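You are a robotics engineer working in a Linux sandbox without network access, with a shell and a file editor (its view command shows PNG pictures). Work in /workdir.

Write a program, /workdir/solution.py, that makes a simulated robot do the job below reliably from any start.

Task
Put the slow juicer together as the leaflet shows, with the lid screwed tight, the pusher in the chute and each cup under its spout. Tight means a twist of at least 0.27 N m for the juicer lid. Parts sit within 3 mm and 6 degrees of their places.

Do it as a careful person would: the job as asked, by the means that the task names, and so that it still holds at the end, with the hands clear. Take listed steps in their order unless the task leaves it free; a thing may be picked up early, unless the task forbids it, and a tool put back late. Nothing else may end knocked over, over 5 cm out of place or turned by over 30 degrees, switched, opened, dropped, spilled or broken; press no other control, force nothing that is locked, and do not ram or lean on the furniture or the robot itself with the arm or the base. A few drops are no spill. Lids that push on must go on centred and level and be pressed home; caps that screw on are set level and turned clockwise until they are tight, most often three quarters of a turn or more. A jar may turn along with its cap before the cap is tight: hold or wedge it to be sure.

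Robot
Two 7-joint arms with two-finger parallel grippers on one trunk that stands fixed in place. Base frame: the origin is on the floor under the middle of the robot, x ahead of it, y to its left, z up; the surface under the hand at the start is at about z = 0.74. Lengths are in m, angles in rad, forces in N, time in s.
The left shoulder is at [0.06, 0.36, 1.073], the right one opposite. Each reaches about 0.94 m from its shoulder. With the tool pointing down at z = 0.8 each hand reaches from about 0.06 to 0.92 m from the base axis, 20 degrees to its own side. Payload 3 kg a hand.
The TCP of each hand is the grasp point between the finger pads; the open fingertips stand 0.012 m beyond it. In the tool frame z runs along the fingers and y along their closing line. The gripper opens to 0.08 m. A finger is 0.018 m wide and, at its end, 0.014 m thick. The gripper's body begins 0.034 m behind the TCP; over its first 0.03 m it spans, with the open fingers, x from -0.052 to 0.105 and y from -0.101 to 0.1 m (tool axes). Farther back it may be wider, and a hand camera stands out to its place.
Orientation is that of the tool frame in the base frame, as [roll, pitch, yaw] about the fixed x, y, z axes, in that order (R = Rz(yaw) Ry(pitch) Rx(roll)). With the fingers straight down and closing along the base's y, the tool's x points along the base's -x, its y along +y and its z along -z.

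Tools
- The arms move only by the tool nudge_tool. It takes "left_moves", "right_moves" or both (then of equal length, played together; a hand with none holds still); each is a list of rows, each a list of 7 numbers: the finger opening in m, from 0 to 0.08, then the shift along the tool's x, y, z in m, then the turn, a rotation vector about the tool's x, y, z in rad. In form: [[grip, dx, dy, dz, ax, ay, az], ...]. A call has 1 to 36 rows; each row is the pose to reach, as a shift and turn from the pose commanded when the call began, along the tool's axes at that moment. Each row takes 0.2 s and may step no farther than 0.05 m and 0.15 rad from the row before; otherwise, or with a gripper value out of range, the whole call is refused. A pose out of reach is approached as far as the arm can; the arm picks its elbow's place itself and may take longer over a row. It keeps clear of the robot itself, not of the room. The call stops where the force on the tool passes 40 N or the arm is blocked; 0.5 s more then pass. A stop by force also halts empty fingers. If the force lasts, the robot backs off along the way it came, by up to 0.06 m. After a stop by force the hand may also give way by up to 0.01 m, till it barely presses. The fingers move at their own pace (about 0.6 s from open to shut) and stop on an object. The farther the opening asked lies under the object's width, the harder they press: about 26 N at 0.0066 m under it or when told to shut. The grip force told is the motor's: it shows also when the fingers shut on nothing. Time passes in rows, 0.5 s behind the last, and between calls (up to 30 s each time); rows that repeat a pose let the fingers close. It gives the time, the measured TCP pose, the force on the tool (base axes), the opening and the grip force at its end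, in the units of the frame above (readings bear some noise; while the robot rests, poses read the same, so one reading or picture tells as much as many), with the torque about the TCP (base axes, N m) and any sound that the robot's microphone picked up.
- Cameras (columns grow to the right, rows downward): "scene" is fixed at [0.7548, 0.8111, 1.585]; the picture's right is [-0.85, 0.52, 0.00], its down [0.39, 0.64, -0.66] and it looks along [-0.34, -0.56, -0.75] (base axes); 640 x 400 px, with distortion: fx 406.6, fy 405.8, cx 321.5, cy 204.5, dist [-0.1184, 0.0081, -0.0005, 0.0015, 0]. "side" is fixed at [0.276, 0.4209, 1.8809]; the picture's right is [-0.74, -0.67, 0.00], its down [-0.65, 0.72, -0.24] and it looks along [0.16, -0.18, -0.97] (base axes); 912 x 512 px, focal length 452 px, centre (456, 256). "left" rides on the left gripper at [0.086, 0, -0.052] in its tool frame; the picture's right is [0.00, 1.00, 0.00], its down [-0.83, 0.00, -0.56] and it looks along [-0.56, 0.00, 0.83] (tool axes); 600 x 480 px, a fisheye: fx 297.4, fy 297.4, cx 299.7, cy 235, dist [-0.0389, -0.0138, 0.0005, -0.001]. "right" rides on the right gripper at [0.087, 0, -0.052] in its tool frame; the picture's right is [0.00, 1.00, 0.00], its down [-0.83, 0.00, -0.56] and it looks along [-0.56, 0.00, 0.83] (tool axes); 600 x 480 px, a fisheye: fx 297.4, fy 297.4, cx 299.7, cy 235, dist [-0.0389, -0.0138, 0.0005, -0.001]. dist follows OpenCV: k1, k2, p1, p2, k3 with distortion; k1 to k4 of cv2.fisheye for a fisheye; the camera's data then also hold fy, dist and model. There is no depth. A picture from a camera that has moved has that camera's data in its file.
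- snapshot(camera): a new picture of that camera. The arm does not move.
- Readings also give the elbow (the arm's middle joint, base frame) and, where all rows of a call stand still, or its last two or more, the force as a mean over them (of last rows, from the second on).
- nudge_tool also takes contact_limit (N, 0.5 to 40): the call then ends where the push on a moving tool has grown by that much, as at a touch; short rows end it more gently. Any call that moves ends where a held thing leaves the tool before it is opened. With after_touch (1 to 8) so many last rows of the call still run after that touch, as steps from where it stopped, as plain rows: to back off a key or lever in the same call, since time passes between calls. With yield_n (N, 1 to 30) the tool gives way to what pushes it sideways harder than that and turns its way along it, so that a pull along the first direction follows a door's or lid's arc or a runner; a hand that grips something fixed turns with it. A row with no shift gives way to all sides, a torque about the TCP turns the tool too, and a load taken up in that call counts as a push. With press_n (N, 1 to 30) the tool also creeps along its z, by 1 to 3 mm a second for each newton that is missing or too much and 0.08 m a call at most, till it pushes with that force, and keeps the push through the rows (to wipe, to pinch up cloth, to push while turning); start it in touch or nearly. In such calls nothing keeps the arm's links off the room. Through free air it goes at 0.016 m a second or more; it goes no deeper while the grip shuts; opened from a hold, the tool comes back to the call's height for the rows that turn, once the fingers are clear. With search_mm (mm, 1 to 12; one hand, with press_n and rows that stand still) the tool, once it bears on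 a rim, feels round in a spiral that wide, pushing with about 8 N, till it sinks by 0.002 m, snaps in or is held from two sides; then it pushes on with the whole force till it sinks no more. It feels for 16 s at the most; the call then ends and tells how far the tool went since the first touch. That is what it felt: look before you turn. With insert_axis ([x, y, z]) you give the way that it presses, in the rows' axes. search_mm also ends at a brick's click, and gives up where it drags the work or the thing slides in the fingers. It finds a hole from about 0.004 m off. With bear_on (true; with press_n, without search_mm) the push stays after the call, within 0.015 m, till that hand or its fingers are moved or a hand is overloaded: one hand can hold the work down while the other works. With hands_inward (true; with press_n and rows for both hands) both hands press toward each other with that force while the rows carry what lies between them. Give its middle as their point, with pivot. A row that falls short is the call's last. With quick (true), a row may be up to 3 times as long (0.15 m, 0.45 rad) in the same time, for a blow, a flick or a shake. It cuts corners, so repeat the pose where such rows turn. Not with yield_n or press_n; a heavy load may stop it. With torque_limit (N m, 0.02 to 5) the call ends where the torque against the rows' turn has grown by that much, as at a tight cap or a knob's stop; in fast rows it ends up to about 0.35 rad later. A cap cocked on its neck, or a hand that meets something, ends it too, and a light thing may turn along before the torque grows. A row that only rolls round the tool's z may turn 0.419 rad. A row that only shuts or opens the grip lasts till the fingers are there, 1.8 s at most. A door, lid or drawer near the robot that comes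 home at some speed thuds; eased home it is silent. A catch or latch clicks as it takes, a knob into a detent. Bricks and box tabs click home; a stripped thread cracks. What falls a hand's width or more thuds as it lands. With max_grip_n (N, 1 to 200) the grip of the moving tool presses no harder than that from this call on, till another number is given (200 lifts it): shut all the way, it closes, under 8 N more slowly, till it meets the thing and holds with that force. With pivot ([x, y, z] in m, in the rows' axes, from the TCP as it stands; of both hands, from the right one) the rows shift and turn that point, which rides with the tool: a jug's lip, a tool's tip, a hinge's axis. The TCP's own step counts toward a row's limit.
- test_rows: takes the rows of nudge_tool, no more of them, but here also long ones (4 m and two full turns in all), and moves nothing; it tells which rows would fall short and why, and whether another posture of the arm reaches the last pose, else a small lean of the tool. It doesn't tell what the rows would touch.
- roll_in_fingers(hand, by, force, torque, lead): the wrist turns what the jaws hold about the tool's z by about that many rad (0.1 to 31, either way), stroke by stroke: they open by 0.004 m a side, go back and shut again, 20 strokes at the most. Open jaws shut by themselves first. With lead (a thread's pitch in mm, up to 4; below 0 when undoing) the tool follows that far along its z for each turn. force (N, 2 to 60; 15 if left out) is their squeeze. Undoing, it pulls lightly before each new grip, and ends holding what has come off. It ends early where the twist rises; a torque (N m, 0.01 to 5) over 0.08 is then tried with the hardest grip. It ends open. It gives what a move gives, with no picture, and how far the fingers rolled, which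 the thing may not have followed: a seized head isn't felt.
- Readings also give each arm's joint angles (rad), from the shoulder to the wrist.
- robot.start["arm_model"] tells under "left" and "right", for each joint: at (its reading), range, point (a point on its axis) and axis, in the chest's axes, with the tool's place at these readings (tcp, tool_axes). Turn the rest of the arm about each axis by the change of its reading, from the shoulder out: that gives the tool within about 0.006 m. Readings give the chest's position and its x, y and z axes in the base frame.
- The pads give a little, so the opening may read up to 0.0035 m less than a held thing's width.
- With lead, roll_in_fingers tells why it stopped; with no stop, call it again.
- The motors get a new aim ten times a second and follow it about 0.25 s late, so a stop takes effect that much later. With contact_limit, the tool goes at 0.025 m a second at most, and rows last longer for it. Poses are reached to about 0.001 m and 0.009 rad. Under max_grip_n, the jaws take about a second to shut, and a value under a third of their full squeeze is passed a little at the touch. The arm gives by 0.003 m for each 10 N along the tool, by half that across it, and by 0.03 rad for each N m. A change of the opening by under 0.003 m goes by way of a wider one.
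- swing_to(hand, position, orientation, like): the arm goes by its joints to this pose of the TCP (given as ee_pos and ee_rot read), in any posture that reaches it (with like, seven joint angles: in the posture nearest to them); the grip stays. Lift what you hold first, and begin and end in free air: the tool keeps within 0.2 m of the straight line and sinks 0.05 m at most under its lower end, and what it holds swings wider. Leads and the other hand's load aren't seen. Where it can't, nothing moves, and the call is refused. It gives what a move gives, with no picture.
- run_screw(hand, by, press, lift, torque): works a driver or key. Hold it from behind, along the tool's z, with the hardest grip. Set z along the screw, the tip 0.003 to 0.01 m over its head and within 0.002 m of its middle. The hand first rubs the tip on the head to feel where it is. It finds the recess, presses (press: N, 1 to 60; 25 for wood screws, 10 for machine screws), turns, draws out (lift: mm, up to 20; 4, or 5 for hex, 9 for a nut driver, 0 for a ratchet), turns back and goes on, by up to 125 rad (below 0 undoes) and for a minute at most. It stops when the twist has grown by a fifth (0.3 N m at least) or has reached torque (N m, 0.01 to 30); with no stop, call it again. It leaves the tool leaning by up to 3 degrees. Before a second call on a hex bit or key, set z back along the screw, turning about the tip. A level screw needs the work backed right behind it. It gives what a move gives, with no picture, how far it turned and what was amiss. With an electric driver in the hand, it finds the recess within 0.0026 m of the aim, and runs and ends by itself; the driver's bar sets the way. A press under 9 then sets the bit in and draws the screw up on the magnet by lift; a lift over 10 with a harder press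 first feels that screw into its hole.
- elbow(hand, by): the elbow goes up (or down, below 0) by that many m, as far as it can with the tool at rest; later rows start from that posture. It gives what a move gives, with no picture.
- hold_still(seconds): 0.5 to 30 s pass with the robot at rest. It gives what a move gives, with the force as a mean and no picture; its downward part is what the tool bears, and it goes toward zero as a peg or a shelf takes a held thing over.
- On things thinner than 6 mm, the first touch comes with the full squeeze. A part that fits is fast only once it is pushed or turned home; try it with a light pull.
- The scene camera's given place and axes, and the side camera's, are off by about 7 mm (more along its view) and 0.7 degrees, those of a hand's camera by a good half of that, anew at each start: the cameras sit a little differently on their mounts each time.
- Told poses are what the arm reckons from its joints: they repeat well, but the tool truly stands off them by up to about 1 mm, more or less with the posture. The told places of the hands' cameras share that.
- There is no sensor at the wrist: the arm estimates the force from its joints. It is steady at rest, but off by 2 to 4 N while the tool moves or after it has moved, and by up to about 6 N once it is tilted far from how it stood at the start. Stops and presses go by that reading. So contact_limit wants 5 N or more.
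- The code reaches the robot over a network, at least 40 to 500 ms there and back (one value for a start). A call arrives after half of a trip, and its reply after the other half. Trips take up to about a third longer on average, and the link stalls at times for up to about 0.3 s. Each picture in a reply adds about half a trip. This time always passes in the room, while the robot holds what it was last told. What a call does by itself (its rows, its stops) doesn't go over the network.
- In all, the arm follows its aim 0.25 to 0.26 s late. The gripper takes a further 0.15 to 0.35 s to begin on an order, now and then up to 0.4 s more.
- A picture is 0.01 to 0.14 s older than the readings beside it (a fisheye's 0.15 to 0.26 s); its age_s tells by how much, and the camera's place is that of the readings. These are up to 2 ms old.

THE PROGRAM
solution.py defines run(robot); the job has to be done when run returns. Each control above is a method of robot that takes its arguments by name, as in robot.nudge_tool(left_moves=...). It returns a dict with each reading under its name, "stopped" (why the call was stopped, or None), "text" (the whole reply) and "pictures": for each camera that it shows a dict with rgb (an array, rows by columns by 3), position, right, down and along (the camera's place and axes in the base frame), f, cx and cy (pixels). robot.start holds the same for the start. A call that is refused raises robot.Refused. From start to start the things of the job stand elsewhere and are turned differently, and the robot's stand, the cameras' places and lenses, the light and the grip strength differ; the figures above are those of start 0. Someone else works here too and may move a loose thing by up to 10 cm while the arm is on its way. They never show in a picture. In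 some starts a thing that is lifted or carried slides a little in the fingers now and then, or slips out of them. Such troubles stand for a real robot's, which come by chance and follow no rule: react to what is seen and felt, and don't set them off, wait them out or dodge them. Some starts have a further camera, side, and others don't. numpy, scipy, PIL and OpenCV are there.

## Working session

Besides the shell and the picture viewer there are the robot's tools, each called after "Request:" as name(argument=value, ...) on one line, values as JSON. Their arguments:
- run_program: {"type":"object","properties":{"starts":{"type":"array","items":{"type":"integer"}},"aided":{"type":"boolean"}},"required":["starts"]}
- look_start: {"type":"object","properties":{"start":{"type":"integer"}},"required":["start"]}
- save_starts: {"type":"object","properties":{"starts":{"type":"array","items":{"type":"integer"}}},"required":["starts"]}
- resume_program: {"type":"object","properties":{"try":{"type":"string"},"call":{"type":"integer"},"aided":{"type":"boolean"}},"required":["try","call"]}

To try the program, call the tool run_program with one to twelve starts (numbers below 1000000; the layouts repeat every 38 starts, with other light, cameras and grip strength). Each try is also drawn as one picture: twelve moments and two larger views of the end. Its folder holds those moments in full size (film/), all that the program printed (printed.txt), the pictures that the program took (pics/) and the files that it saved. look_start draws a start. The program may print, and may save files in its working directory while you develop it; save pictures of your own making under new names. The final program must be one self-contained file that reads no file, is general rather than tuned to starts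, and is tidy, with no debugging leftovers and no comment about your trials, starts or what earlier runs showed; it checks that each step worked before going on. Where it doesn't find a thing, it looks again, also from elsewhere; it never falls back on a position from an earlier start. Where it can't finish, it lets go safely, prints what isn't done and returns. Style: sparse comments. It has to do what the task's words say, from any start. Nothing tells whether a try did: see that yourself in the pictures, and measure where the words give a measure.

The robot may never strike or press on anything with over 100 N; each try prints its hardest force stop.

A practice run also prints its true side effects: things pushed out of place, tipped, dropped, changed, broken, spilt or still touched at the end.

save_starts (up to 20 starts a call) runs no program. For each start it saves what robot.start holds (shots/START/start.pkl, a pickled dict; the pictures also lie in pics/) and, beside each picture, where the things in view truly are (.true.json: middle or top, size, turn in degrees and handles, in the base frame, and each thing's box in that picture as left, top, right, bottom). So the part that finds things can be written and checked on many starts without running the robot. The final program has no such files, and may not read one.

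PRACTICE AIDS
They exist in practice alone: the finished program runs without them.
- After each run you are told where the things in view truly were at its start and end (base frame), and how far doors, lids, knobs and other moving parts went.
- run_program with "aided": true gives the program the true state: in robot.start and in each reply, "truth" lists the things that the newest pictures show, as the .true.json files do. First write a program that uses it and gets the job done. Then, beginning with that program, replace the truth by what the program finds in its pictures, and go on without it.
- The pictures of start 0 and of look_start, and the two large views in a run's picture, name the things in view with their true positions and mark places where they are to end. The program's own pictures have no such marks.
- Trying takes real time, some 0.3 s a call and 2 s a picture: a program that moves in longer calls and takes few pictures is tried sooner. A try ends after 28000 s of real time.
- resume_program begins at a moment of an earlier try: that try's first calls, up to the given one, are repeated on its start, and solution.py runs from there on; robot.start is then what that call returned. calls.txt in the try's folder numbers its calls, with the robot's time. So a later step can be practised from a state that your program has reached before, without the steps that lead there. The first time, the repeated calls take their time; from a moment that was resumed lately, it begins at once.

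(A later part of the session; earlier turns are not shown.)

```bash
cd /workdir; cat src/e*.py
```

```text
# ---------------------------------------------------------------- arms

class Trouble(Exception):
    """A step did not go as planned."""


def box_skin(box, pitch=16):
    lines = [np.linspace(a, b, int((b - a) / pitch) + 2) for a, b in np.reshape(box, (3, 2))]
    points = np.stack(np.meshgrid(*lines), -1).reshape(-1, 3)
    return points[((points == box[::2]) | (points == box[1::2])).any(1)] * MM


SHARES = np.linspace(0, 1, 21)
SHOULDER = np.array([1.0, 1.0, 1.0, 0, 0, 0, 0])
JOINT_MARGINS = [0.2, 0.2, 0.2, 0.155, 0.2, 0.2, 0.18]
HAND = np.vstack([box_skin(box) for box in ((-19, 19, -104, 104, -50, -34), (-30, 30, -104, 104, -100, -50),
                                            (-52, -30, -16, 16, -80, -46), (30, 110, -15, 15, -80, -50))])


def finger_points(opening):
    return np.vstack([box_corners(box) for box in finger_boxes(opening)])


def gap_between(A, B):
    return np.linalg.norm(A[:3, 3] - B[:3, 3]), np.linalg.norm(turn_of(A[:3, :3].T @ B[:3, :3]))


def paced(poses, step=0.04):
    """Rows along a chain of poses, with a soft start and end."""
    lengths = [max(np.linalg.norm((B - A)[:3, 3] / step), gap_between(A, B)[1] / 0.125) for A, B in zip(poses, poses[1:])]
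    marks = np.r_[0, np.cumsum(lengths)]
    if marks[-1] < 0.005:
        return []
    k = np.arange(1, int(np.ceil(marks[-1] + 1.6)) + 1)
    gone = np.cumsum(np.minimum(1, np.minimum(k, k[::-1]) / 2.5))
    places = np.interp(gone / gone[-1] * marks[-1], marks, np.arange(len(poses)))
    return [between(poses[i], poses[i + 1], t - i) for t, i in zip(places, np.minimum(places.astype(int), len(poses) - 2))]


class Arm:
    def __init__(self, robot, side):
        self.robot, self.side, self.sign = robot, side, 1 if side == 'left' else -1
        start, model = robot.start, robot.start['arm_model'][side]
        self.chest = frame(start['chest position'], np.array(start['chest axes']).T)
        self.zero, self.limits, self.points, self.axes = (np.array(model[k]) for k in ('at', 'range', 'point', 'axis'))
        self.tip = frame(model['tcp'], np.array(model['tool_axes']).T)
        self.shoulder = apply(self.chest, self.points[0])
        self.mount, self.grip, self.parked, self.solved = np.eye(4), 0.08, False, {}
        self.load = self.held = None
        self.squint, self.barred, self.bumps = 0.0, [], 0
        self.read(start)
        self.camera = inverse(self.pose) @ told_pose(start['pictures'][side])

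    def read(self, reply):
        value = lambda name: np.array(reply[f'{self.side}_{name}'])
        self.pose = frame(value('ee_pos'), Rotation.from_euler('xyz', value('ee_rot')).as_matrix())
        self.width, self.torque, self.joints = float(value('gripper_width')), value('ft_torque'), value('joint angles')
        return reply

    def chain(self, joints):
        T, points, axes = self.chest, [], []
        for point, axis, angle in zip(self.points, self.axes, joints - self.zero):
            points.append(apply(T, point))
            axes.append(T[:3, :3] @ axis)
            R = turn(unit(axis) * angle)
            T = T @ frame(point - R @ point, R)
        return T @ self.tip, np.array(points), np.array(axes)

    def solve(self, pose, joints, wanted, pull):
        """Joint angles for the pose, each drawn toward the wanted one by its pull, and whether they meet the pose."""
        for _ in range(16):
            T, points, axes = self.chain(joints)
            error = np.r_[pose[:3, 3] - T[:3, 3], turn_of(pose[:3, :3] @ T[:3, :3].T)]
            J = np.vstack([np.cross(axes, T[:3, 3] - points).T, axes.T])
            step = np.linalg.solve(J.T @ J + np.diag(pull + 3e-6), J.T @ error + pull * (wanted - joints))
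            if np.abs(error).max() < 5e-4 and np.abs(step).max() < 0.03:
                return joints, True
            joints = joints + step / max(1, np.abs(step).max() / 0.5)
        return joints, False

    def posture(self, pose):
        """Joint angles for the pose with the elbow up, whatever their limits; None where it is out of reach."""
        key = np.round(pose[:3], 4).tobytes()
        if key not in self.solved:
            wrist = along(pose, -0.2)[:3, 3] - self.shoulder
            heading = np.arctan2(wrist[1], wrist[0])
            roll = yaw_of(pose @ frame(R=DOWN)) - heading
            guess = np.array([-self.sign * heading, 0.3, 0, 2.0, 0, 0.8, self.sign * roll])
            joints, met = self.solve(pose, guess, 0.0, np.array([0, 0, 1, 0, 0.6, 0, 0]) * 1e-5)
            joints[6] = self.limits[6].mean() + wrap(joints[6] - self.limits[6].mean())
            self.solved[key] = joints if met else None
        return self.solved[key]

    def reaches(self, pose):
        gaps = (gap_between(pose, bar) for bar in self.barred)
        if pose[2, 2] > 0.15 or any(distance < 0.12 and angle < 0.35 for distance, angle in gaps):
            return False
        joints = self.posture(pose)
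        if joints is None or joints[3] <= 0.75 or abs(joints[4]) >= 1.7:
            return False
        return (np.minimum(joints - self.limits[:, 0], self.limits[:, 1] - joints) > JOINT_MARGINS).all()

    def clockwise_room(self, joints):
        return joints[6] - self.limits[6, 0] if self.sign > 0 else self.limits[6, 1] - joints[6]

    def bulk(self, pose):
        """Centres and radii of balls round the hand's body, the wrist and the forearm."""
        points = self.chain(self.posture(pose))[1]
        links = [along(pose, -0.14)[:3, 3], along(pose, -0.23)[:3, 3], *np.linspace(points[4], points[3], 5)]
        return np.vstack([apply(pose, HAND), links]), np.r_[np.full(len(HAND), 0.004), np.full(len(links), 0.068)]

    def tips(self):
        """Points of the fingers and of what they hold, in the tool frame."""
        if self.load is None:
            return finger_points(self.grip)
        points = self.load.shape.creases[::4, :3]
        points = np.vstack([points, points[::2] * [0.45, 0.45, 1], points[::2] * [1, 1, 0.5]])
        return np.vstack([finger_points(self.width), apply(self.held, points)])

    def over(self, pose, height):
        """The pose lifted till nothing hangs below the height, shifted where the elbow would stretch or fold too far."""
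        lowest = apply(pose, np.vstack([HAND, self.tips()]))[:, 2].min()
        lifted = raised(pose, max(0.0, TABLE + height - lowest))
        inward = unit((self.shoulder - lifted[:3, 3]) * [1, 1, 0])
        for distance in sorted(np.arange(-0.08, 0.15, 0.01), key=abs):
            joints = self.posture(frame(lifted[:3, 3] + inward * distance, pose[:3, :3]))
            if joints is not None and 0.72 < joints[3] < 2.93:
                return frame(lifted[:3, 3] + inward * distance, pose[:3, :3])
        return None

    def sweep(self, A, B):
        """Poses at even height from A to B along which the joints turn steadily."""
        first, last = self.posture(A), self.posture(B)
        poses = [self.chain(first + t * (last - first))[0] for t in SHARES]
        heights = np.linspace(A[2, 3], B[2, 3], len(poses))
        return [A] + [raised(pose, height - pose[2, 3]) for height, pose in zip(heights, poses)][1:-1] + [B]

    def unwinding(self, pose, joints):
        """Postures from the present one to these joint angles, with the hand kept near the pose."""
        stages = np.linspace(self.joints, joints, 2 + int(np.abs(joints - self.joints)[:3].max() / 0.7))
        return np.array([self.joints, *(self.solve(pose, stage, stage, SHOULDER)[0] for stage in stages[1:-1]), joints])

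    def straighten(self, pose, clear):
        """The elbow wanders sideways from move to move; this brings it back up where the hand stays clear meanwhile."""
        joints = self.posture(pose)
        if joints is None or np.abs(self.joints - joints).max() < 0.28:
            return
        stages = self.unwinding(pose, joints)
        passed = [self.chain(stage)[0] for stage in [*stages[1:-1], *(stages[1:] + stages[:-1]) / 2]]
        if all(np.dot(gap_between(there, pose), [1, 0.1]) < 0.02 or clear(there) for there in passed):
            with suppress(self.robot.Refused):
                for stage in stages[1:-1]:
                    self.swing(self.chain(stage)[0], stage)
                return self.swing(pose, joints)
        with suppress(self.robot.Refused):
            self.read(self.robot.elbow(hand=self.side, by=0.1))

    def swing(self, pose, joints):
        place, angles = pose[:3, 3].tolist(), Rotation.from_matrix(pose[:3, :3]).as_euler('xyz').tolist()
        self.read(self.robot.swing_to(hand=self.side, position=place, orientation=angles, like=joints.tolist()))

    def send(self, poses, **feel):
        """One call with as many of the poses as fit in it; gives their number and why the call stopped."""
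        rows = []
        for pose in poses[:36]:
            step = inverse(self.pose) @ pose
            rows.append([self.grip, *step[:3, 3].tolist(), *turn_of(step[:3, :3]).tolist()])
            if np.linalg.norm(rows[-1][4:]) > 2.9:
                break
        try:
            return len(rows), self.read(self.robot.nudge_tool(**{self.side + '_moves': rows}, **feel))['stopped']
        except self.robot.Refused as refusal:
            raise Trouble(f'a move was refused: {refusal}')

    def play(self, poses, **feel):
        """Runs through the poses, one a row. A call that feels returns why it stopped; for others a stop is trouble."""
        self.parked, trail = False, [self.pose] + poses
        while poses:
            count, stopped = self.send(poses, **feel)
            if self.load is not None and self.width < 0.0012:
                raise Trouble(f'the {self.load.name} slipped out of the fingers')
            if stopped and feel:
                return stopped
            distance, angle = gap_between(self.pose, poses[count - 1])
            if stopped or not feel and (distance > 0.008 or angle > 0.07):
                self.barred += [self.pose, poses[-1]]
                self.bumps += bool(stopped)
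                last = np.argmin([np.dot(gap_between(self.pose, pose), [3, 1]) for pose in trail])
                self.send(paced([self.pose] + trail[:max(last, 1)][::-1][:4]) + [trail[max(last - 4, 0)]])
                raise Trouble(f'the {self.side} arm was held up: {stopped or "out of reach"}')
            poses = poses[count:]
        return None

    def move(self, goal, step=0.04, **feel):
        return self.play(paced([self.pose, goal], step), **feel)

    def run_along(self, way, clear):
        """A load goes gently. An empty hand is drawn in leg by leg, since the elbow swings outward meanwhile."""
        joints, step = self.posture(way[-1]), 0.04 if self.load is None else np.array([0.025, 0.025, 0.04])
        drawn_in = joints is not None and joints[1] < 0.1 and abs(joints[0] - self.joints[0]) > 0.4
        in_legs = self.load is None and (drawn_in or abs(self.joints[2]) > 0.8)
        for leg in (way[:2], way[1:11], way[10:]) if in_legs else (way,):
            self.play(paced([self.pose, leg[0]]) + paced(leg, step))
            self.straighten(leg[-1], clear)

    def fingers(self, opening):
        self.grip = float(min(opening, 0.08))
        self.play([self.pose] * 2)

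    def look(self, screens):
        picture = self.robot.snapshot(camera=self.side)['pictures'][self.side]
        self.pose = told_pose(picture) @ inverse(self.camera)
        return View(picture, self.pose, self.width, self.mount, screens)
```

```bash
cd /workdir; cat src/f*.py
```

```text
# ---------------------------------------------------------------- planning

Thing = namedtuple('Thing', 'shape pose')
Pick = namedtuple('Pick', 'cost arm grip opening width')
Plan = namedtuple('Plan', 'cost pick goal seats')
AREA = (0.33, 0.66)
WALL = 0.675
HEADROOM = 1.38
BERTH = 0.022
SIGHT = np.array([-0.562, 0, 0.827])
CAMERA = np.array([0.0865, 0, -0.052])
QUARTERS = np.arange(20) * np.pi / 10


def cheapest_route(cells, places, rates, first, last):
    """Steps between neighbouring cells, each at its length times their rates."""
    lengths = np.linalg.norm(places[:, None, :2] - places[:, :2], axis=2) + 0.002
    costs = (np.abs(cells[:, None] - cells).max(2) == 1) * lengths * (rates[:, None] + rates)
    onward, route = dijkstra(costs, indices=last, return_predecessors=True)[1], [first]
    while route[-1] != last:
        route.append(onward[route[-1]])
    return np.array(route)


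def rounded(cells):
    for _ in range(2):
        cells = np.vstack([cells[0], (cells[:-2] + 2 * cells[1:-1] + cells[2:]) / 4, cells[-1]])
    return cells


def stepped(way, start, goal):
    """The way with its heights evened out: it rises steeply, in good time, and does not dip between things."""
    heights = np.array([pose[2, 3] for pose in way])
    heights[[0, -1]] = np.maximum(heights[[0, -1]], [start[2, 3], goal[2, 3]])
    heights = maximum_filter1d(grey_closing(heights, 5, mode='nearest'), 3)
    return [raised(pose, height - pose[2, 3]) for pose, height in zip(way, heights)]


class Bench:
    """What stands where, and which grips and ways that leaves."""

    def __init__(self, arms):
        self.arms, self.base, self.parts = arms, make_base(), make_parts()
        self.boards, self.leaflets, self.seated, self.keep_free, self.tried = [], [], [], [], []

    def known(self, but=None):
        return [part for part in [self.base] + self.parts if part.pose is not None and part is not but]

    def roofed(self, part):
        """Whether a spout hangs over the part's seat, so that only a leaning hand gets there."""
        return part.is_cup and not all(other.is_cup for other in self.seated)

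    def table_level(self, centre, half, but=None):
        floor = Thing(FLOOR_SHAPE, frame(self.base.pose[:3, 3]))
        return Level(table_grid(centre, half), self.known(but) + self.leaflets + [floor])

    def other(self, arm):
        return self.arms[arm.sign > 0]

    def rest_pose(self, arm):
        y = 0.38 * arm.sign if self.base.pose is None else self.base.pose[1, 3] + 0.48 * arm.sign
        return frame([0.33, y, 1.28], DOWN)

    def gaps(self, points, radii, things):
        return [(thing.shape.distance(apply(inverse(thing.pose), points)) - radii).min() for thing in things
                if np.linalg.norm(points - thing.pose[:3, 3], axis=1).min() < 0.35]

    def room_gaps(self, points, radii):
        gaps = [(points[:, 2] - radii).min() - TABLE]
        if self.base.pose is not None:
            x, y, _ = (points - self.base.pose[:3, 3]).T
            gaps += [WALL - (np.abs(y) + radii).max(), (np.maximum(0.2 - x, HEADROOM - points[:, 2]) - radii).min()]
        return gaps + self.gaps(points, radii, self.boards + self.leaflets)

    def robot_gaps(self, resting, points, radii):
        """Gaps to the trunk and to the resting arm's upper link and hand."""
        rest = self.rest_pose(resting)
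        joints = resting.chain(resting.posture(rest))[1]
        balls = [(along(rest, -0.12)[:3, 3], 0.15)] + [(centre, 0.115) for centre in np.linspace(joints[1], joints[3], 3)]
        gaps = [np.linalg.norm(points - centre, axis=1) - size for centre, size in balls]
        return [(np.array(gaps + [np.hypot(*points[:, :2].T) - 0.1]) - radii).min()]

    def risk(self, arm, pose, tips, part=None, nested=False):
        """Grows as the hand nears other things; infinite where it touches one or the arm does not reach."""
        if not arm.reaches(pose):
            return np.inf
        (body, radii), tips = arm.bulk(pose), apply(pose, tips)
        others = self.known(part)
        gaps = self.room_gaps(body, radii) + self.gaps(body, radii, others) + self.room_gaps(tips, 0.0)
        gaps += self.robot_gaps(self.other(arm), body, radii)
        gaps += self.gaps(tips, 0.002, [other for other in others if not (nested and other in self.seated)])
        return np.inf if min(gaps) < 0 else np.exp(-np.array(gaps) / 0.01).sum()

    def is_clear(self, arm, pose):
        points = apply(pose, np.vstack([HAND, arm.tips()]))
        return min(self.room_gaps(points, 0.0) + self.gaps(points, 0.0, self.known(arm.load))) > 0.015

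    def off_walls(self, pose, points):
        y = apply(pose, points)[:, 1] - (0.0 if self.base.pose is None else self.base.pose[1, 3])
        return shifted(pose, [0, max(0, 0.015 - WALL - y.min()) - max(0, y.max() - WALL + 0.015), 0])

    def high_way(self, arm, goal):
        """A way across the table that passes over everything."""
        ways, points, things = [], np.vstack([HAND, arm.tips()]), self.known(arm.load) + self.leaflets
        for height in np.arange(0.14, 0.34, 0.02):
            start, end = arm.over(arm.pose, height), arm.over(goal, height)
            if start is not None and end is not None:
                way = [self.off_walls(pose, points) for pose in arm.sweep(start, end)]
                gaps = [gap for pose in way for gap in self.gaps(apply(pose, points), 0.0, things)]
                ways.append((min(gaps + [0.1]), way))
                if ways[-1][0] > BERTH:
                    break
        if not ways:
            raise Trouble('no way was found for the hand')
        return max(ways, key=lambda way: way[0])[1]

    def lowest_clear(self, arm, pose, points, berth):
        """The pose at the least height from which upward these points of the hand and its load are clear."""
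        points = apply(pose, points)
        lifts = TABLE + BOARD + 0.018 - points[:, 2].min() + np.arange(0, 0.32, 0.012)
        blocked = np.zeros(len(lifts), bool)
        for thing in self.known(arm.load) + self.leaflets:
            reach = 0.33 if thing in self.leaflets else thing.shape.radius + 0.04 + berth
            near = points[np.linalg.norm((points - thing.pose[:3, 3])[:, :2], axis=1) < reach]
            if len(near):
                lifted = apply(inverse(thing.pose), near + UP * lifts[:, None, None])
                blocked |= (thing.shape.distance(lifted) < berth).any(1)
        return raised(pose, lifts[0] + 0.012 * max(np.flatnonzero(blocked) + 1, default=0))

    def low_way(self, arm, goal):
        """A way that keeps the load near the table and off its edge, round things rather than over them; else None."""
        if arm.posture(arm.pose) is None or arm.posture(goal) is None or len(self.known()) <= len(self.parts):
            return None
        direct, points = arm.sweep(arm.pose, goal), np.vstack([HAND, arm.tips()])
        aside = 0.025 * unit(np.cross(UP, goal[:3, 3] - arm.pose[:3, 3]))

        def clear_pose(cell, berth):
            k = min(int(cell[0]), len(direct) - 2)
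            return self.lowest_clear(arm, shifted(between(*direct[k:k + 2], cell[0] - k), aside * cell[1]), points, berth)

        cells = np.array(list(product(range(len(direct)), range(-8, 9))))
        places = np.array([apply(clear_pose(cell, BERTH + 0.008) @ arm.held, arm.load.shape.middle) for cell in cells])
        x, _, z = (places - self.base.pose[:3, 3]).T
        rates = (z - z.min() + 0.05) * (1 + 10 * np.maximum(x, 0) + 25 * np.maximum(-0.13 - x, 0))
        for _ in range(8):
            route = cheapest_route(cells, places, rates, 8, len(cells) - 9)
            way = stepped([clear_pose(cell, BERTH) for cell in rounded(cells[route])], arm.pose, goal)
            bad = [self.risk(arm, pose, np.zeros((1, 3)), arm.load) == np.inf for pose in way]
            if not any(bad[1:-1]):
                return way
            rates[route[bad]] *= 20
        return None

    def viewpoint(self, arm, point, distance, yaw, pitch, unlike):
        """A tool pose for a picture of the point: as near the wanted one as there is room for, unlike these views."""
        def sameness(R):
            return sum(max(0, 0.55 - np.linalg.norm(R @ SIGHT - view.pose[:3, 2])) for view in unlike)

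        tips = finger_points(0.08)
        offers = [(abs(turned) + 2 * abs(tipped) + 8 * back, pointing(yaw + turned, pitch + tipped), distance + back)
                  for turned in (0, 0.4, -0.4, 0.8, -0.8, 1.4, -1.4) for tipped in (0, 0.25, -0.25, 0.5, -0.5, -0.75)
                  for back in (0, 0.04, 0.08, 0.14)]
        for _, R, away in sorted(offers, key=lambda offer: offer[0] + 5 * sameness(offer[1])):
            pose = frame(point - R @ (SIGHT * away + CAMERA), R)
            if apply(pose, tips)[:, 2].min() > TABLE + 0.135 and self.risk(arm, pose, tips) < 0.15:
                return pose
        return None

    def visit_cost(self, arm, pose, opening, part, nested=False):
        """The cost of bringing the hand down to the pose and taking it away again."""
        cost, tips = 0.0, finger_points(opening)
        for stop in (pose, along(pose, -0.05), raised(pose, 0.04)):
            cost += self.risk(arm, stop, tips, part, nested)
            if cost == np.inf:
                return cost
        joints = arm.posture(pose)
        return cost + 0.03 * (joints[6] - arm.limits[6].mean()) ** 2 + 2 * max(0, 1.1 - joints[3]) + 0.3 * abs(joints[4])

    def grips(self, part, pose):
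        """Cost, tool pose in the part's frame, opening and width of the grips that come from above, cheapest first."""
        lies, offers = tilt_of(pose) > 1.1, []
        for lean in np.arange(-26, 27) * 0.12 if lies else np.arange(-6, 7) * 0.18:
            for extra, grip, opening, width in part.grips(lean, QUARTERS + skyward(pose) * (tilt_of(pose) > 0.3), lies):
                _, slant, down = pose[2, :3] @ grip[:3, :3]
                if down < -0.4 and abs(slant) < 0.75:
                    cost = abs(abs(lean) - 0.85) + 3 * abs(slant) if lies else 6 * abs(lean)
                    offers.append((extra + cost, grip, opening, width))
        return sorted(offers, key=lambda offer: offer[0])

    def picks(self, part, pose):
        found, bound = [], np.inf
        for cost, grip, opening, width in self.grips(part, pose):
            if cost > bound:
                break
            for arm in self.arms:
                beyond, tool = arm.sign * (self.base.pose[1, 3] - pose[1, 3]), pose @ grip
                if beyond < 0.4 and part.shape.distance(apply(grip, HAND)).min() > 0.006:
                    total = cost + 2 * max(beyond, -0.1) + 15 * max(beyond - 0.2, 0)
                    total += self.visit_cost(arm, tool, opening, part, nested=pose[2, 3] > TABLE + 0.08)
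                    for distance, angle in (gap_between(tool, old) for by, old in self.tried if by is arm):
                        total += 3 * (distance < 0.03 and angle < 0.6)
                    found.append(Pick(total, arm, grip, opening, width))
                    bound = min(bound, total + (8 if self.roofed(part) else 2))
        return sorted((pick for pick in found if pick.cost < np.inf), key=lambda pick: pick.cost)

    def seat_of(self, part):
        return self.base.pose @ part.seat

    def near_seat(self, part, within=0.05):
        return np.linalg.norm(part.centre()[:2] - self.seat_of(part)[:2, 3]) < within

    def seat_cost(self, part, pick, tool):
        if part.turns and tilt_of(tool) < np.pi - 0.13:
            return np.inf
        cost = self.visit_cost(pick.arm, raised(tool, part.drop), pick.width + 0.007, part, nested=True)
        cost += self.risk(pick.arm, shifted(tool, part.lead), np.zeros((1, 3)), part)
        eye = apply(inverse(self.base.pose) @ tool, CAMERA)
        cost += 3 * self.base.shape.hides(part.centre(part.seat)[None], eye)[0]
        if part.name == 'lid' and cost < np.inf:
            cost += 0.5 * max(0, 5.3 - pick.arm.clockwise_room(pick.arm.posture(tool)))
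        return cost

    def cheapest(self, part, picks, goals, seats):
        best, costs = Plan(np.inf, None, None, seats), {}
        for pick in picks:
            for goal in goals if pick.cost < best.cost else ():
                tool = goal @ pick.grip
                key = pick.arm.side, (np.round(tool, 3) + 0.0).tobytes()
                if key not in costs:
                    costs[key] = (self.seat_cost(part, pick, tool) if seats else
                                  self.visit_cost(pick.arm, tool, pick.opening, part))
                if pick.cost + costs[key] < best.cost:
                    best = Plan(pick.cost + costs[key], pick, goal, seats)
        return best if best.pick else None

    def free_spots(self, part, room):
        """Level places to put a part down for a fresh grip, the roomiest and nearest first."""
        home = self.base.pose[:3, 3] - [0.1, 0, 0]
        spots = table_grid(home[:2] + [0.06, 0], (0.13, 0.42), 0.02).reshape(-1, 3)
        for board in self.boards:
            outside = (np.abs(apply(inverse(board.pose), spots))[:, :2] - [0.15, 0.13]).max(1)
            spots = (spots + UP * BOARD * (outside < 0)[:, None])[np.abs(outside) > room + 0.012]
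        gaps = np.min([other.shape.distance(apply(inverse(other.pose), spots + UP * z))
                       for other in self.known(part) + self.leaflets for z in (0.003, 0.05)], 0) - room
        for place in self.keep_free:
            gaps = np.minimum(gaps, np.linalg.norm(spots - place, axis=1) - 0.25)
        detours = np.linalg.norm(spots - home, axis=1) + 0.5 * np.linalg.norm(spots - part.centre(), axis=1)
        chosen = []
        for k in np.argsort(detours - 5 * np.minimum(gaps, 0.09)):
            if gaps[k] > 0.025 and all(np.linalg.norm(spots[k] - other) > 0.07 for other in chosen):
                chosen.append(spots[k])
        return chosen[:8]

    def stopovers(self, part, pose):
        """Sets of poses on the table: upright, slanting, and for a fallen part also lying."""
        def slanted(spot, tilt, headings, upper_sides):
            goals = []
            for heading, side in product(headings, upper_sides):
                attitude = spin(heading) @ frame(R=turn([0, tilt, 0])) @ spin(np.pi - side)
                there = frame(spot) @ attitude @ frame(-part.shape.middle)
                there = raised(there, spot[2] - apply(there, points)[:, 2].min())
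                if min(self.gaps(apply(there, points), 0.0, self.known(part) + self.leaflets), default=1) > 0.012:
                    goals.append(there)
            return goals

        points, spots = part.shape.creases[:, :3], self.free_spots(part, part.shape.radius)
        lying, inverted = tilt_of(pose), tilt_of(pose) > 2.4
        for tilt, spot in product((0,) + part.slants, spots):
            yield slanted(spot, tilt, QUARTERS, (0, np.pi) if inverted and part.handles else [skyward(pose)])
        for spot in self.free_spots(part, max(part.shape.radius, part.shape.height / 2)) if lying > 1.1 else ():
            for heading in np.pi + np.array([0, 0.8, -0.8, 1.6, -1.6]):
                yield slanted(spot, 1.45 if inverted else lying, [heading], QUARTERS if inverted else [skyward(pose)])

    def plan(self, part, pose, held=None, stops=2, seats=True):
        """The next move for a part: onto its seat, or else to a place from which the seat can be reached.

        For a part that is held, any free place will do at a pinch.
        """
        picks, makeshift = [held] if held else self.picks(part, pose), None
        if not picks:
            return None
        if seats and tilt_of(pose) < 1.1:
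            yaws = np.arange(part.order) * 2 * np.pi / part.order if part.order else QUARTERS
            plan = self.cheapest(part, picks, [self.seat_of(part) @ spin(yaw) for yaw in yaws], True)
            if plan:
                return plan
        for goals in filter(None, self.stopovers(part, pose)) if stops else ():
            lies = tilt_of(goals[0]) > 1.1
            plan = self.cheapest(part, picks[:30], goals, False) if stops > lies else None
            if plan and (0.1 < tilt_of(plan.goal) < 1.1 or self.plan(part, plan.goal, stops=int(lies))):
                return plan
            makeshift = makeshift or plan
        return makeshift if held else None
```

```bash
cd /workdir; cat src/g*.py
```

```text
# ---------------------------------------------------------------- the job

SEARCH_ORDER = ('sieve', 'cage', 'lid', 'pulp cup', 'bowl', 'juice cup', 'auger', 'seal', 'pusher')
CROSS = np.array([[0, 0, 0], [1, 0, 0], [-1, 0, 0], [0, 1, 0], [0, -1, 0]])
DITHER = 0.0012 * np.vstack([CROSS[:1], CROSS])


class Job(Bench):
    def __init__(self, robot):
        super().__init__([Arm(robot, 'left'), Arm(robot, 'right')])
        self.named = {part.name: part for part in [self.base] + self.parts}
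        self.tight, self.fall_place = False, None

    # ------------------------------------------------------------ moving about

    def travel(self, arm, goal):
        """Up, across and down to the goal."""
        other = self.other(arm)
        if not other.parked and other.load is None:
            self.park(other)
        self.cross(arm, goal)

    def cross(self, arm, goal):
        way = arm.load and self.low_way(arm, goal) or self.high_way(arm, goal)
        arm.run_along(way, lambda pose: self.is_clear(arm, pose))
        arm.move(goal)

    def park(self, arm):
        self.cross(arm, self.rest_pose(arm))
        arm.parked = True

    def look(self, arm):
        return arm.look([part for part in self.named.values() if part is not arm.load])

    def look_at(self, arms, point, distance, yaw, pitch=0.0, unlike=()):
        for arm in arms:
            pose = self.viewpoint(arm, point, distance, yaw, pitch, unlike)
            if pose is not None:
                arm.grip = 0.08
                self.travel(arm, pose)
                return self.look(arm)
        raise Trouble('there is no room to look')

    # ------------------------------------------------------------ finding things

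    def fit_base(self, place, views):
        shape, spreads = self.base.shape, (8, 7, 6, 5, 4, 3, 3, 2, 2, 1.5, 1)
        poses = [fit(shape, frame(place + [x, 0, 0]) @ spin(yaw), views, spreads, (0.04, 0.04, 0.005, 0.01, 0.01, 0.3))
                 for yaw in (0, -0.2, 0.2, -0.4, 0.4) for x in (0, 0.02, -0.02)]
        pose = max(poses, key=lambda pose: support(shape, pose, views))
        return frame([*pose[:2, 3], TABLE]) @ spin(yaw_of(pose)), support(shape, pose, views)

    def find_base(self):
        grid = table_grid((0.58, 0.0), (0.32, 0.45), 0.004)
        for arm, (x, y) in zip(self.arms * 2, ((0.6, 0.05), (0.6, -0.05), (0.72, 0.2), (0.72, -0.2))):
            views = [self.look_at([arm], np.array([x, y, TABLE]), 0.45, -0.4 * arm.sign)]
            for place in likely_places(self.base, views, grid, []):
                pose, score = self.fit_base(place, views)
                if score > 0.4:
                    return pose
        raise Trouble('the base was not found')

    def overview(self, arm, ahead=0.0):
        points = [self.base.pose[:3, 3] + [ahead - 0.03, arm.sign * y, 0] for y in (0.44, 0.28, 0.12)]
        return [self.look_at([arm], point, 0.36, 0.0, ahead - 0.25) for point in points]

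    def get_bearings(self):
        """Finds the base, sets each hand camera right by it, and maps the table."""
        base, views = self.base, []
        base.pose = self.find_base()
        for arm in self.arms:
            wide, top = self.overview(arm), base.pose[:3, 3] + UP * 0.09
            for turned in (0.0, 0.3, -0.3):
                close = [self.look_at([arm], top, distance, arm.sign * (turned - yaw))
                         for yaw, distance in ((-0.5, 0.27), (0.3, 0.21), (1.0, 0.27), (1.7, 0.21))]
                base.pose = self.fit_base(base.pose[:3, 3], close)[0]
                pose, arm.mount = calibrate(base.shape, base.pose, wide[1:] + close)
                if support(base.shape, pose, close) > 0.5:
                    break
            else:
                raise Trouble(f'the {arm.side} camera could not be set right')
            base.pose = frame([*pose[:2, 3], TABLE]) @ spin(yaw_of(pose))
            wide[0].mount(arm.mount)
            views += wide + close
        centre, wide = base.pose[:3, 3], views[:3] + views[7:10]
        boards = [find_board(wide, centre + [0, y, 0]) for y in (0.3, -0.3)]
        self.boards = [Thing(BOARD_SHAPE, pose) for pose in boards if pose is not None]
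        leaflet = find_leaflet(wide, centre + [0.2, 0, 0])
        self.leaflets = [] if leaflet is None else [Thing(LEAFLET_SHAPE, leaflet)]
        self.find_missing(views)

    def find_missing(self, views):
        for part in (self.named[name] for name in SEARCH_ORDER):
            if part.pose is None:
                part.pose = search(part, views, [self.table_level(self.base.pose[:2, 3] + [0.04, 0], AREA)])

    def fit_at_seat(self, part, views):
        """A cup is taken to stand flat unless the pictures clearly say otherwise."""
        seat = with_yaw(part, self.seat_of(part), views)
        free, flat = fit(part.shape, seat, views), fit(part.shape, seat, views, freedom=(0.02, 0.02, 2e-5, 2e-4, 2e-4, 0.1))
        return flat if part.is_cup and support(part.shape, flat, views) > support(part.shape, free, views) - 0.08 else free

    def refresh(self, part, views):
        """Follows a loose part that may have been moved or have fallen; True where it was found."""
        levels, seat = [self.table_level(part.centre()[:2], (0.16, 0.16), part)], self.seat_of(part)
        pose = settled(part, with_yaw(part, fit(part.round, part.pose, views), views), views)
        if self.near_seat(part):
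            perches = part.seat[2, 3] + np.linspace(0, max(0.0, part.rise - 0.01), 1 + int(np.ceil(part.rise / 0.04)))
            levels += [Level(table_grid(seat[:2, 3], (0.07, 0.07)) + UP * z, []) for z in np.unique(perches)]
            found = search(part, views, levels)
            other = pose if found is None else max(pose, found, key=lambda either: merit(part, either, views))
            pose, score = self.fit_at_seat(part, views), merit(part, other, views)
            if support(part.shape, pose, views) < max(SURE, score - (0.2 if tilt_of(other) > 2.8 else 0.05)):
                pose = other if score > SURE else None
        elif min(merit(part, pose, [view]) for view in views) < 0.33 or merit(part, pose, views) < SURE:
            pose = search(part, views, levels)
        if pose is not None:
            part.pose = pose
        return pose is not None

    def inspect(self, part):
        """Close pictures of a loose part from two sides; its pose is brought up to date from them."""
        for ahead in (0.0, 0.12, -0.08, None):
            for _ in range(3 if part.pose is not None else 0):
                centre = part.centre()
                arms = sorted(self.arms, key=lambda arm: np.linalg.norm(arm.shoulder - centre))
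                heading = np.arctan2(*(centre - arms[0].shoulder)[1::-1]) + (0, 0, 0.9, -0.9)[part.misses % 4]
                views = [self.look_at(arms, centre, 0.21, heading - 0.6)]
                views.append(self.look_at(arms, centre, 0.21, heading + 0.6, unlike=views))
                if not self.refresh(part, views):
                    break
                if np.linalg.norm(part.centre() - centre) < 0.03:
                    if part.fell or tilt_of(part.pose) > 1.1:
                        part.pose = which_way_up(part, part.pose, views)
                    self.check_neighbours(part, views)
                    return views
            part.pose, part.misses = None, part.misses + 1
            if ahead is not None:
                self.find_missing([view for arm in self.arms for view in self.overview(arm, ahead)])
        raise Trouble(f'the {part.name} was not found')

    def check_neighbours(self, part, views):
        """Follows the loose parts nearby that are plainly no longer where they were."""
        for other in self.left_to_do():
            if other is not part and other.pose is not None and np.linalg.norm(other.centre() - part.centre()) < 0.26:
                seen, pose = [view for view in views if view.share_shown(other.shape, other.pose) > 0.7], other.pose
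                if seen and merit(other, pose, seen) < 0.3 and self.refresh(other, views):
                    other.pose = pose if merit(other, other.pose, views) < 0.5 else other.pose

    # ------------------------------------------------------------ taking and putting

    def make_room(self, part):
        """Sets aside a loose neighbour that stands in the way of every grip on the part."""
        loose = [other for other in self.known(part)[1:] if other not in self.seated]
        for other in sorted(loose, key=lambda other: np.linalg.norm(other.centre() - part.centre()))[:4]:
            pose, other.pose = other.pose, None
            helps = self.plan(part, part.pose) is not None
            other.pose = pose
            if helps:
                self.keep_free = [part.centre()]
                self.inspect(other)
                return self.carry(self.take(other, seats=False))

    def take(self, part, seats=True):
        plan = self.plan(part, part.pose, seats=seats)
        if plan is None:
            if seats:
                self.make_room(part)
            raise Trouble(f'the {part.name} was hemmed in')
        _, arm, grip, opening, width = plan.pick
        arm.grip = float(opening)
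        self.tried.append((arm, part.pose @ grip))
        self.travel(arm, along(part.pose @ grip, -0.05))
        view = self.look(arm)
        pose = fit(part.shape, part.pose, [view], freedom=(0.003, 0.003, 0.0002, 0.002, 0.002, 0.02))
        if support(part.shape, pose, [view]) < 0.28 or gap_between(pose, part.pose)[0] > 0.007:
            raise Trouble(f'the {part.name} has moved')
        part.pose, tool = pose, pose @ grip @ frame([0, -arm.squint, 0])
        arm.move(along(tool, -0.035))
        arm.move(tool, contact_limit=10)
        if gap_between(arm.pose, tool)[0] > 0.003:
            raise Trouble(f'the fingers met something on their way to the {part.name}')
        arm.fingers(0.0)
        if not 0.5 * width < arm.width < width + 0.008:
            raise Trouble(f'the fingers missed the {part.name}')
        arm.load, arm.held, part.fell, part.misses, self.tried = part, inverse(grip), False, 0, []
        return plan

    def gauge(self, arm, nested=False):
        """Measures how the load lies in the fingers. Among the other parts little of it may show."""
        part, view = arm.load, self.look(arm)
        nested = nested or view.share_shown(part.shape, arm.pose @ arm.held) < 0.5
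        slides = [arm.pose @ frame([0, 0, z], turn([0, a, 0])) @ arm.held
                  for z in (0.006, -0.003) for a in (0, 0.15, -0.15, 0.4, -0.4)]
        score, pose = follow(part.shape, arm.pose @ arm.held, slides, view, 0.18 if nested else 0.03,
                             (0.002, 0.001, 0.004, 0.02, 0.15, 0.08), arm.pose[:3, :3])
        if score > 0.3:
            arm.held = inverse(arm.pose) @ pose
        elif not nested:
            raise Trouble(f'the {part.name} does not show in the fingers')
        view.cover(part.shape, pose)
        return view

    def tool_for(self, arm, goal):
        """The tool pose that puts the load at the goal; a round load may keep its turn."""
        if arm.load.order == 1 or tilt_of(goal) > 1.1:
            return goal @ inverse(arm.held)
        yaw = yaw_of(inverse(goal) @ arm.pose @ arm.held)
        return goal @ spin(yaw - (wrap(yaw, 2 * np.pi / arm.load.order) if arm.load.order else 0)) @ inverse(arm.held)

    def lift(self, arm):
        """Raises the load a little; a cup is drawn out from under its spout as well."""
        part = arm.load
        off = part.centre(arm.pose @ arm.held) - part.centre(self.seat_of(part))
        arm.move(shifted(arm.pose, part.lead if part.is_cup and np.linalg.norm(off) < 0.03 else UP * 0.018), 0.015)

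    def carry(self, plan):
        """Takes the load to its goal and lets go; True where that was its seat and it went in."""
        arm = plan.pick.arm
        part = arm.load
        self.lift(arm)
        for _ in range(3):
            self.travel(arm, shifted(plan.goal @ inverse(arm.held), part.lead if plan.seats else UP * 0.025))
            view = self.gauge(arm)
            pick = plan.pick._replace(grip=inverse(arm.held))
            slid = gap_between(pick.grip, plan.pick.grip)
            if slid[0] < 0.005 and slid[1] < 0.08:
                arm.squint = np.clip(apply(arm.held, plan.pick.grip[:3, 3])[1], -0.002, 0.002)
                if not plan.seats:
                    return self.put_down(arm, plan.goal, pick.opening)
                if self.insert(arm, view):
                    return self.release(arm)
                plan = self.plan(part, plan.goal, pick._replace(grip=inverse(arm.held)), seats=False)
            else:
                plan = self.plan(part, part.pose, pick)
            if plan is None:
                break
        raise Trouble(f'the {part.name} lies badly in the fingers')

    def let_go(self, arm, opening):
        arm.load.pose, arm.load = arm.pose @ arm.held, None
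        arm.fingers(opening)

    def put_down(self, arm, goal, opening):
        tool = self.tool_for(arm, goal)
        arm.move(raised(tool, 0.012))
        arm.move(raised(tool, -0.004), 0.002, contact_limit=6)
        self.let_go(arm, opening)
        arm.move(along(arm.pose, -0.05), 0.015)
        return False

    def insert(self, arm, view):
        part = arm.load
        for dither in DITHER:
            for _ in range(3):
                tool = self.tool_for(arm, self.target(part, view))
                hover = raised(tool, part.rise + 0.005)
                distance, angle = gap_between(hover @ arm.held, arm.pose @ arm.held)
                if distance < 0.0009 and angle < 0.02:
                    break
                arm.move(hover, 0.015)
                view = self.gauge(arm)
            tool = nudged(tool, np.r_[dither, 0, 0, 0])
            if dither.any():
                arm.move(nudged(hover, np.r_[dither, 0, 0, 0]))
            if self.press_home(arm, tool):
                return True
            arm.move(raised(arm.pose, hover[2, 3] - arm.pose[2, 3] + 0.004), 0.015)
            view = self.gauge(arm)
        return False

    def target(self, part, view):
        """The seat, centred on the part that it mates with as this picture shows it."""
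        mate, seat = self.named[part.mate], self.seat_of(part)
        mate.pose = fit(mate.shape, mate.pose, [view], (3, 2, 1.5, 1, 1), (0.001, 0.001, 1e-4, 1e-4, 1e-4, 0.002))
        if mate is self.base:
            return self.seat_of(part)
        return frame([*along(mate.pose, mate.shape.height)[:2, 3], seat[2, 3]], seat[:3, :3])

    def press_home(self, arm, tool):
        part = arm.load
        proud = lambda: arm.pose[2, 3] - tool[2, 3]
        arm.move(raised(tool, part.drop or -0.003), 0.004, contact_limit=8)
        if part.name == 'auger' and 0.003 < proud() < 0.02:
            self.find_key(arm, tool)
        if proud() > 2 * part.drop + 0.0025:
            return False
        self.gauge(arm, nested=True)
        pose = arm.pose @ arm.held
        if tilt_of(pose) > 0.2 or pose[2, 3] > self.seat_of(part)[2, 3] + 2 * part.drop + 0.006:
            return False
        return part.name != 'lid' or self.screw(arm)

    def twist(self, arm, angle, step, **feel):
        """Turns the load about its own axis."""
        axis = frame((arm.pose @ arm.held)[:3, 3])
        count = int(np.ceil(abs(angle) / step))
        return arm.play([axis @ spin(angle * k / count) @ inverse(axis) @ arm.pose for k in range(1, count + 1)], **feel)

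    def find_key(self, arm, tool):
        """Turns the auger under a light push till its socket drops over the shaft."""
        start, way = arm.pose[2, 3], -1 if arm.clockwise_room(arm.joints) > 2.8 else 1
        for _ in range(12):
            self.twist(arm, 0.12 * way, 0.04, press_n=6)
            if arm.pose[2, 3] < start - 0.002:
                arm.move(raised(arm.pose, tool[2, 3] - arm.pose[2, 3] - 0.003), 0.004, contact_limit=8)
                return

    def wind(self, arm, angle, step, **feel):
        """Turns the lid clockwise under a light push; gives the angle turned and why it stopped."""
        if arm.clockwise_room(arm.joints) < 0.24:
            self.grip_afresh(arm)
        room = arm.clockwise_room(arm.joints)
        stopped = self.twist(arm, -min(angle, room - 0.12), step, press_n=5, **feel)
        return room - arm.clockwise_room(arm.joints), stopped

    def resists(self, arm):
        """Turns on in short steps. The twist may dip meanwhile, where the fingers slip round the chute."""
        firm = 0
        for _ in range(8):
            self.wind(arm, 0.06, 0.03)
            firm += arm.torque[2] > 0.33
            if firm == 5 or arm.torque[2] > 0.7:
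                return True
        return firm > 2

    def screw(self, arm):
        """Turns the lid till it is tight. A lid that binds before it has sunk is cocked, and is undone."""
        turned, start, self.tight = 0.0, arm.joints[6], False
        for _ in range(8):
            angle, stopped = self.wind(arm, np.pi / 2, 0.06, torque_limit=0.38)
            turned += angle
            if (stopped or turned > 1.45 * np.pi) and self.resists(arm):
                self.tight = (arm.pose @ arm.held)[2, 3] < self.seat_of(arm.load)[2, 3] - arm.load.sink / 2
                break
        if not self.tight:
            self.twist(arm, max(0.2, arm.sign * (start - arm.joints[6])) + 0.15, 0.06, press_n=2)
        return self.tight

    def grip_afresh(self, arm):
        part, arm.load = arm.load, None
        arm.fingers(0.08)
        self.twist(arm, 2.5, 0.13)
        arm.fingers(0.0)
        arm.load = part

    def release(self, arm):
        """Lets go, backs off and checks by a picture that the part stayed on its seat."""
        part = arm.load
        self.let_go(arm, arm.width + 0.007)
        arm.move(raised(arm.pose, 0.06), 0.015)
        seat = frame([*part.pose[:2, 3], self.seat_of(part)[2, 3] - part.sink]) @ spin(yaw_of(part.pose))
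        perches = [nudged(seat, np.r_[0, 0, 0.008, tilt]) for tilt in 0.18 * CROSS]
        view = self.look(arm)
        score, part.pose = follow(part.shape, seat, perches, view, 0.18, (0.002, 0.002, 0.001, 0.02, 0.02, 0.03))
        plain = not part.is_cup or view.share_shown(part.shape, seat) > 0.8
        return plain and score > 0.28 and self.in_place(part, part.pose)

    def in_place(self, part, pose, play=0.003):
        off = inverse(raised(self.seat_of(part), -part.sink)) @ pose
        turned = wrap(yaw_of(off), 2 * np.pi / part.order) if part.order else 0.0
        room, lean = (0.003 + 0.0015 * self.roofed(part), 0.06) if part.is_cup else (0.006, 0.1)
        return np.hypot(*off[:2, 3]) < room and abs(off[2, 3]) < play and max(tilt_of(off), abs(turned)) < lean

    # ------------------------------------------------------------ the whole

    def recover(self):
        """Leaves the hands empty and clear of the work."""
        for arm in self.arms:
            part = arm.load
            if part is not None and arm.width < 0.0012:
                self.let_go(arm, 0.02)
                over_seat, below = raised(self.seat_of(part), part.rise), frame([*part.centre()[:2], TABLE])
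                part.pose = over_seat if self.near_seat(part, 0.08) else below
                part.fell, self.fall_place = True, part.centre()
            elif part is not None and self.in_place(part, arm.pose @ arm.held, 0.007):
                self.release(arm)
            elif part is not None:
                pick = Pick(0.0, arm, inverse(arm.held), min(0.08, arm.width + 0.025), arm.width)
                self.lift(arm)
                plan = self.plan(part, part.pose, pick, seats=False)
                goal = plan.goal if plan else part.pose
                self.travel(arm, raised(goal @ pick.grip, 0.03))
                self.put_down(arm, goal, pick.opening)
            elif not arm.parked and arm.pose[2, 3] < TABLE + 0.13:
                arm.fingers(max(arm.grip, arm.width + 0.01))
                arm.move(along(arm.pose, -0.04), 0.015)

    def attempt(self, part):
        self.recover()
        views = self.inspect(part)
        if part.fell and self.fall_place is not None:
            places, self.fall_place = (part.centre(), self.fall_place), None
            struck = [cup for cup in self.seated if cup.is_cup
                      and any(np.linalg.norm((place - cup.centre())[:2]) < 0.16 for place in places)]
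            if struck:
                self.seated = [other for other in self.seated if other not in struck]
                return False
        if self.near_seat(part, 0.01):
            self.target(part, views[-1])
            if self.in_place(part, part.pose) and (self.tight or not part.sink):
                return True
        plan = self.take(part)
        if part.sink and self.in_place(part, part.pose, 0.007) and self.screw(plan.pick.arm):
            return self.release(plan.pick.arm)
        return self.carry(plan)

    def left_to_do(self):
        return [part for part in self.parts if part not in self.seated]

    def assemble(self):
        self.get_bearings()
        tries = Counter()
        while self.left_to_do():
            part = self.left_to_do()[0]
            tries[part] += 1
            if tries[part] > (14 if part.pose is not None else 2):
                raise Trouble(f'the {part.name} could not be put in its place')
            if sum(arm.bumps for arm in self.arms) > 4:
                raise Trouble('the arms keep bumping into something')
            try:
                if self.attempt(part):
                    self.seated.append(part)
                    tries[part] = 0
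            except Trouble as trouble:
                print(f'{part.name}: {trouble}')


def run(robot):
    job = Job(robot)
    try:
        job.assemble()
    except Trouble as trouble:
        print(f'Stopped: {trouble}. Not done:', ', '.join(part.name for part in job.left_to_do()))
    for step in (job.recover, *(lambda arm=arm: job.park(arm) for arm in job.arms)):
        try:
            step()
        except Trouble as trouble:
            print(f'While clearing the hands: {trouble}')
```

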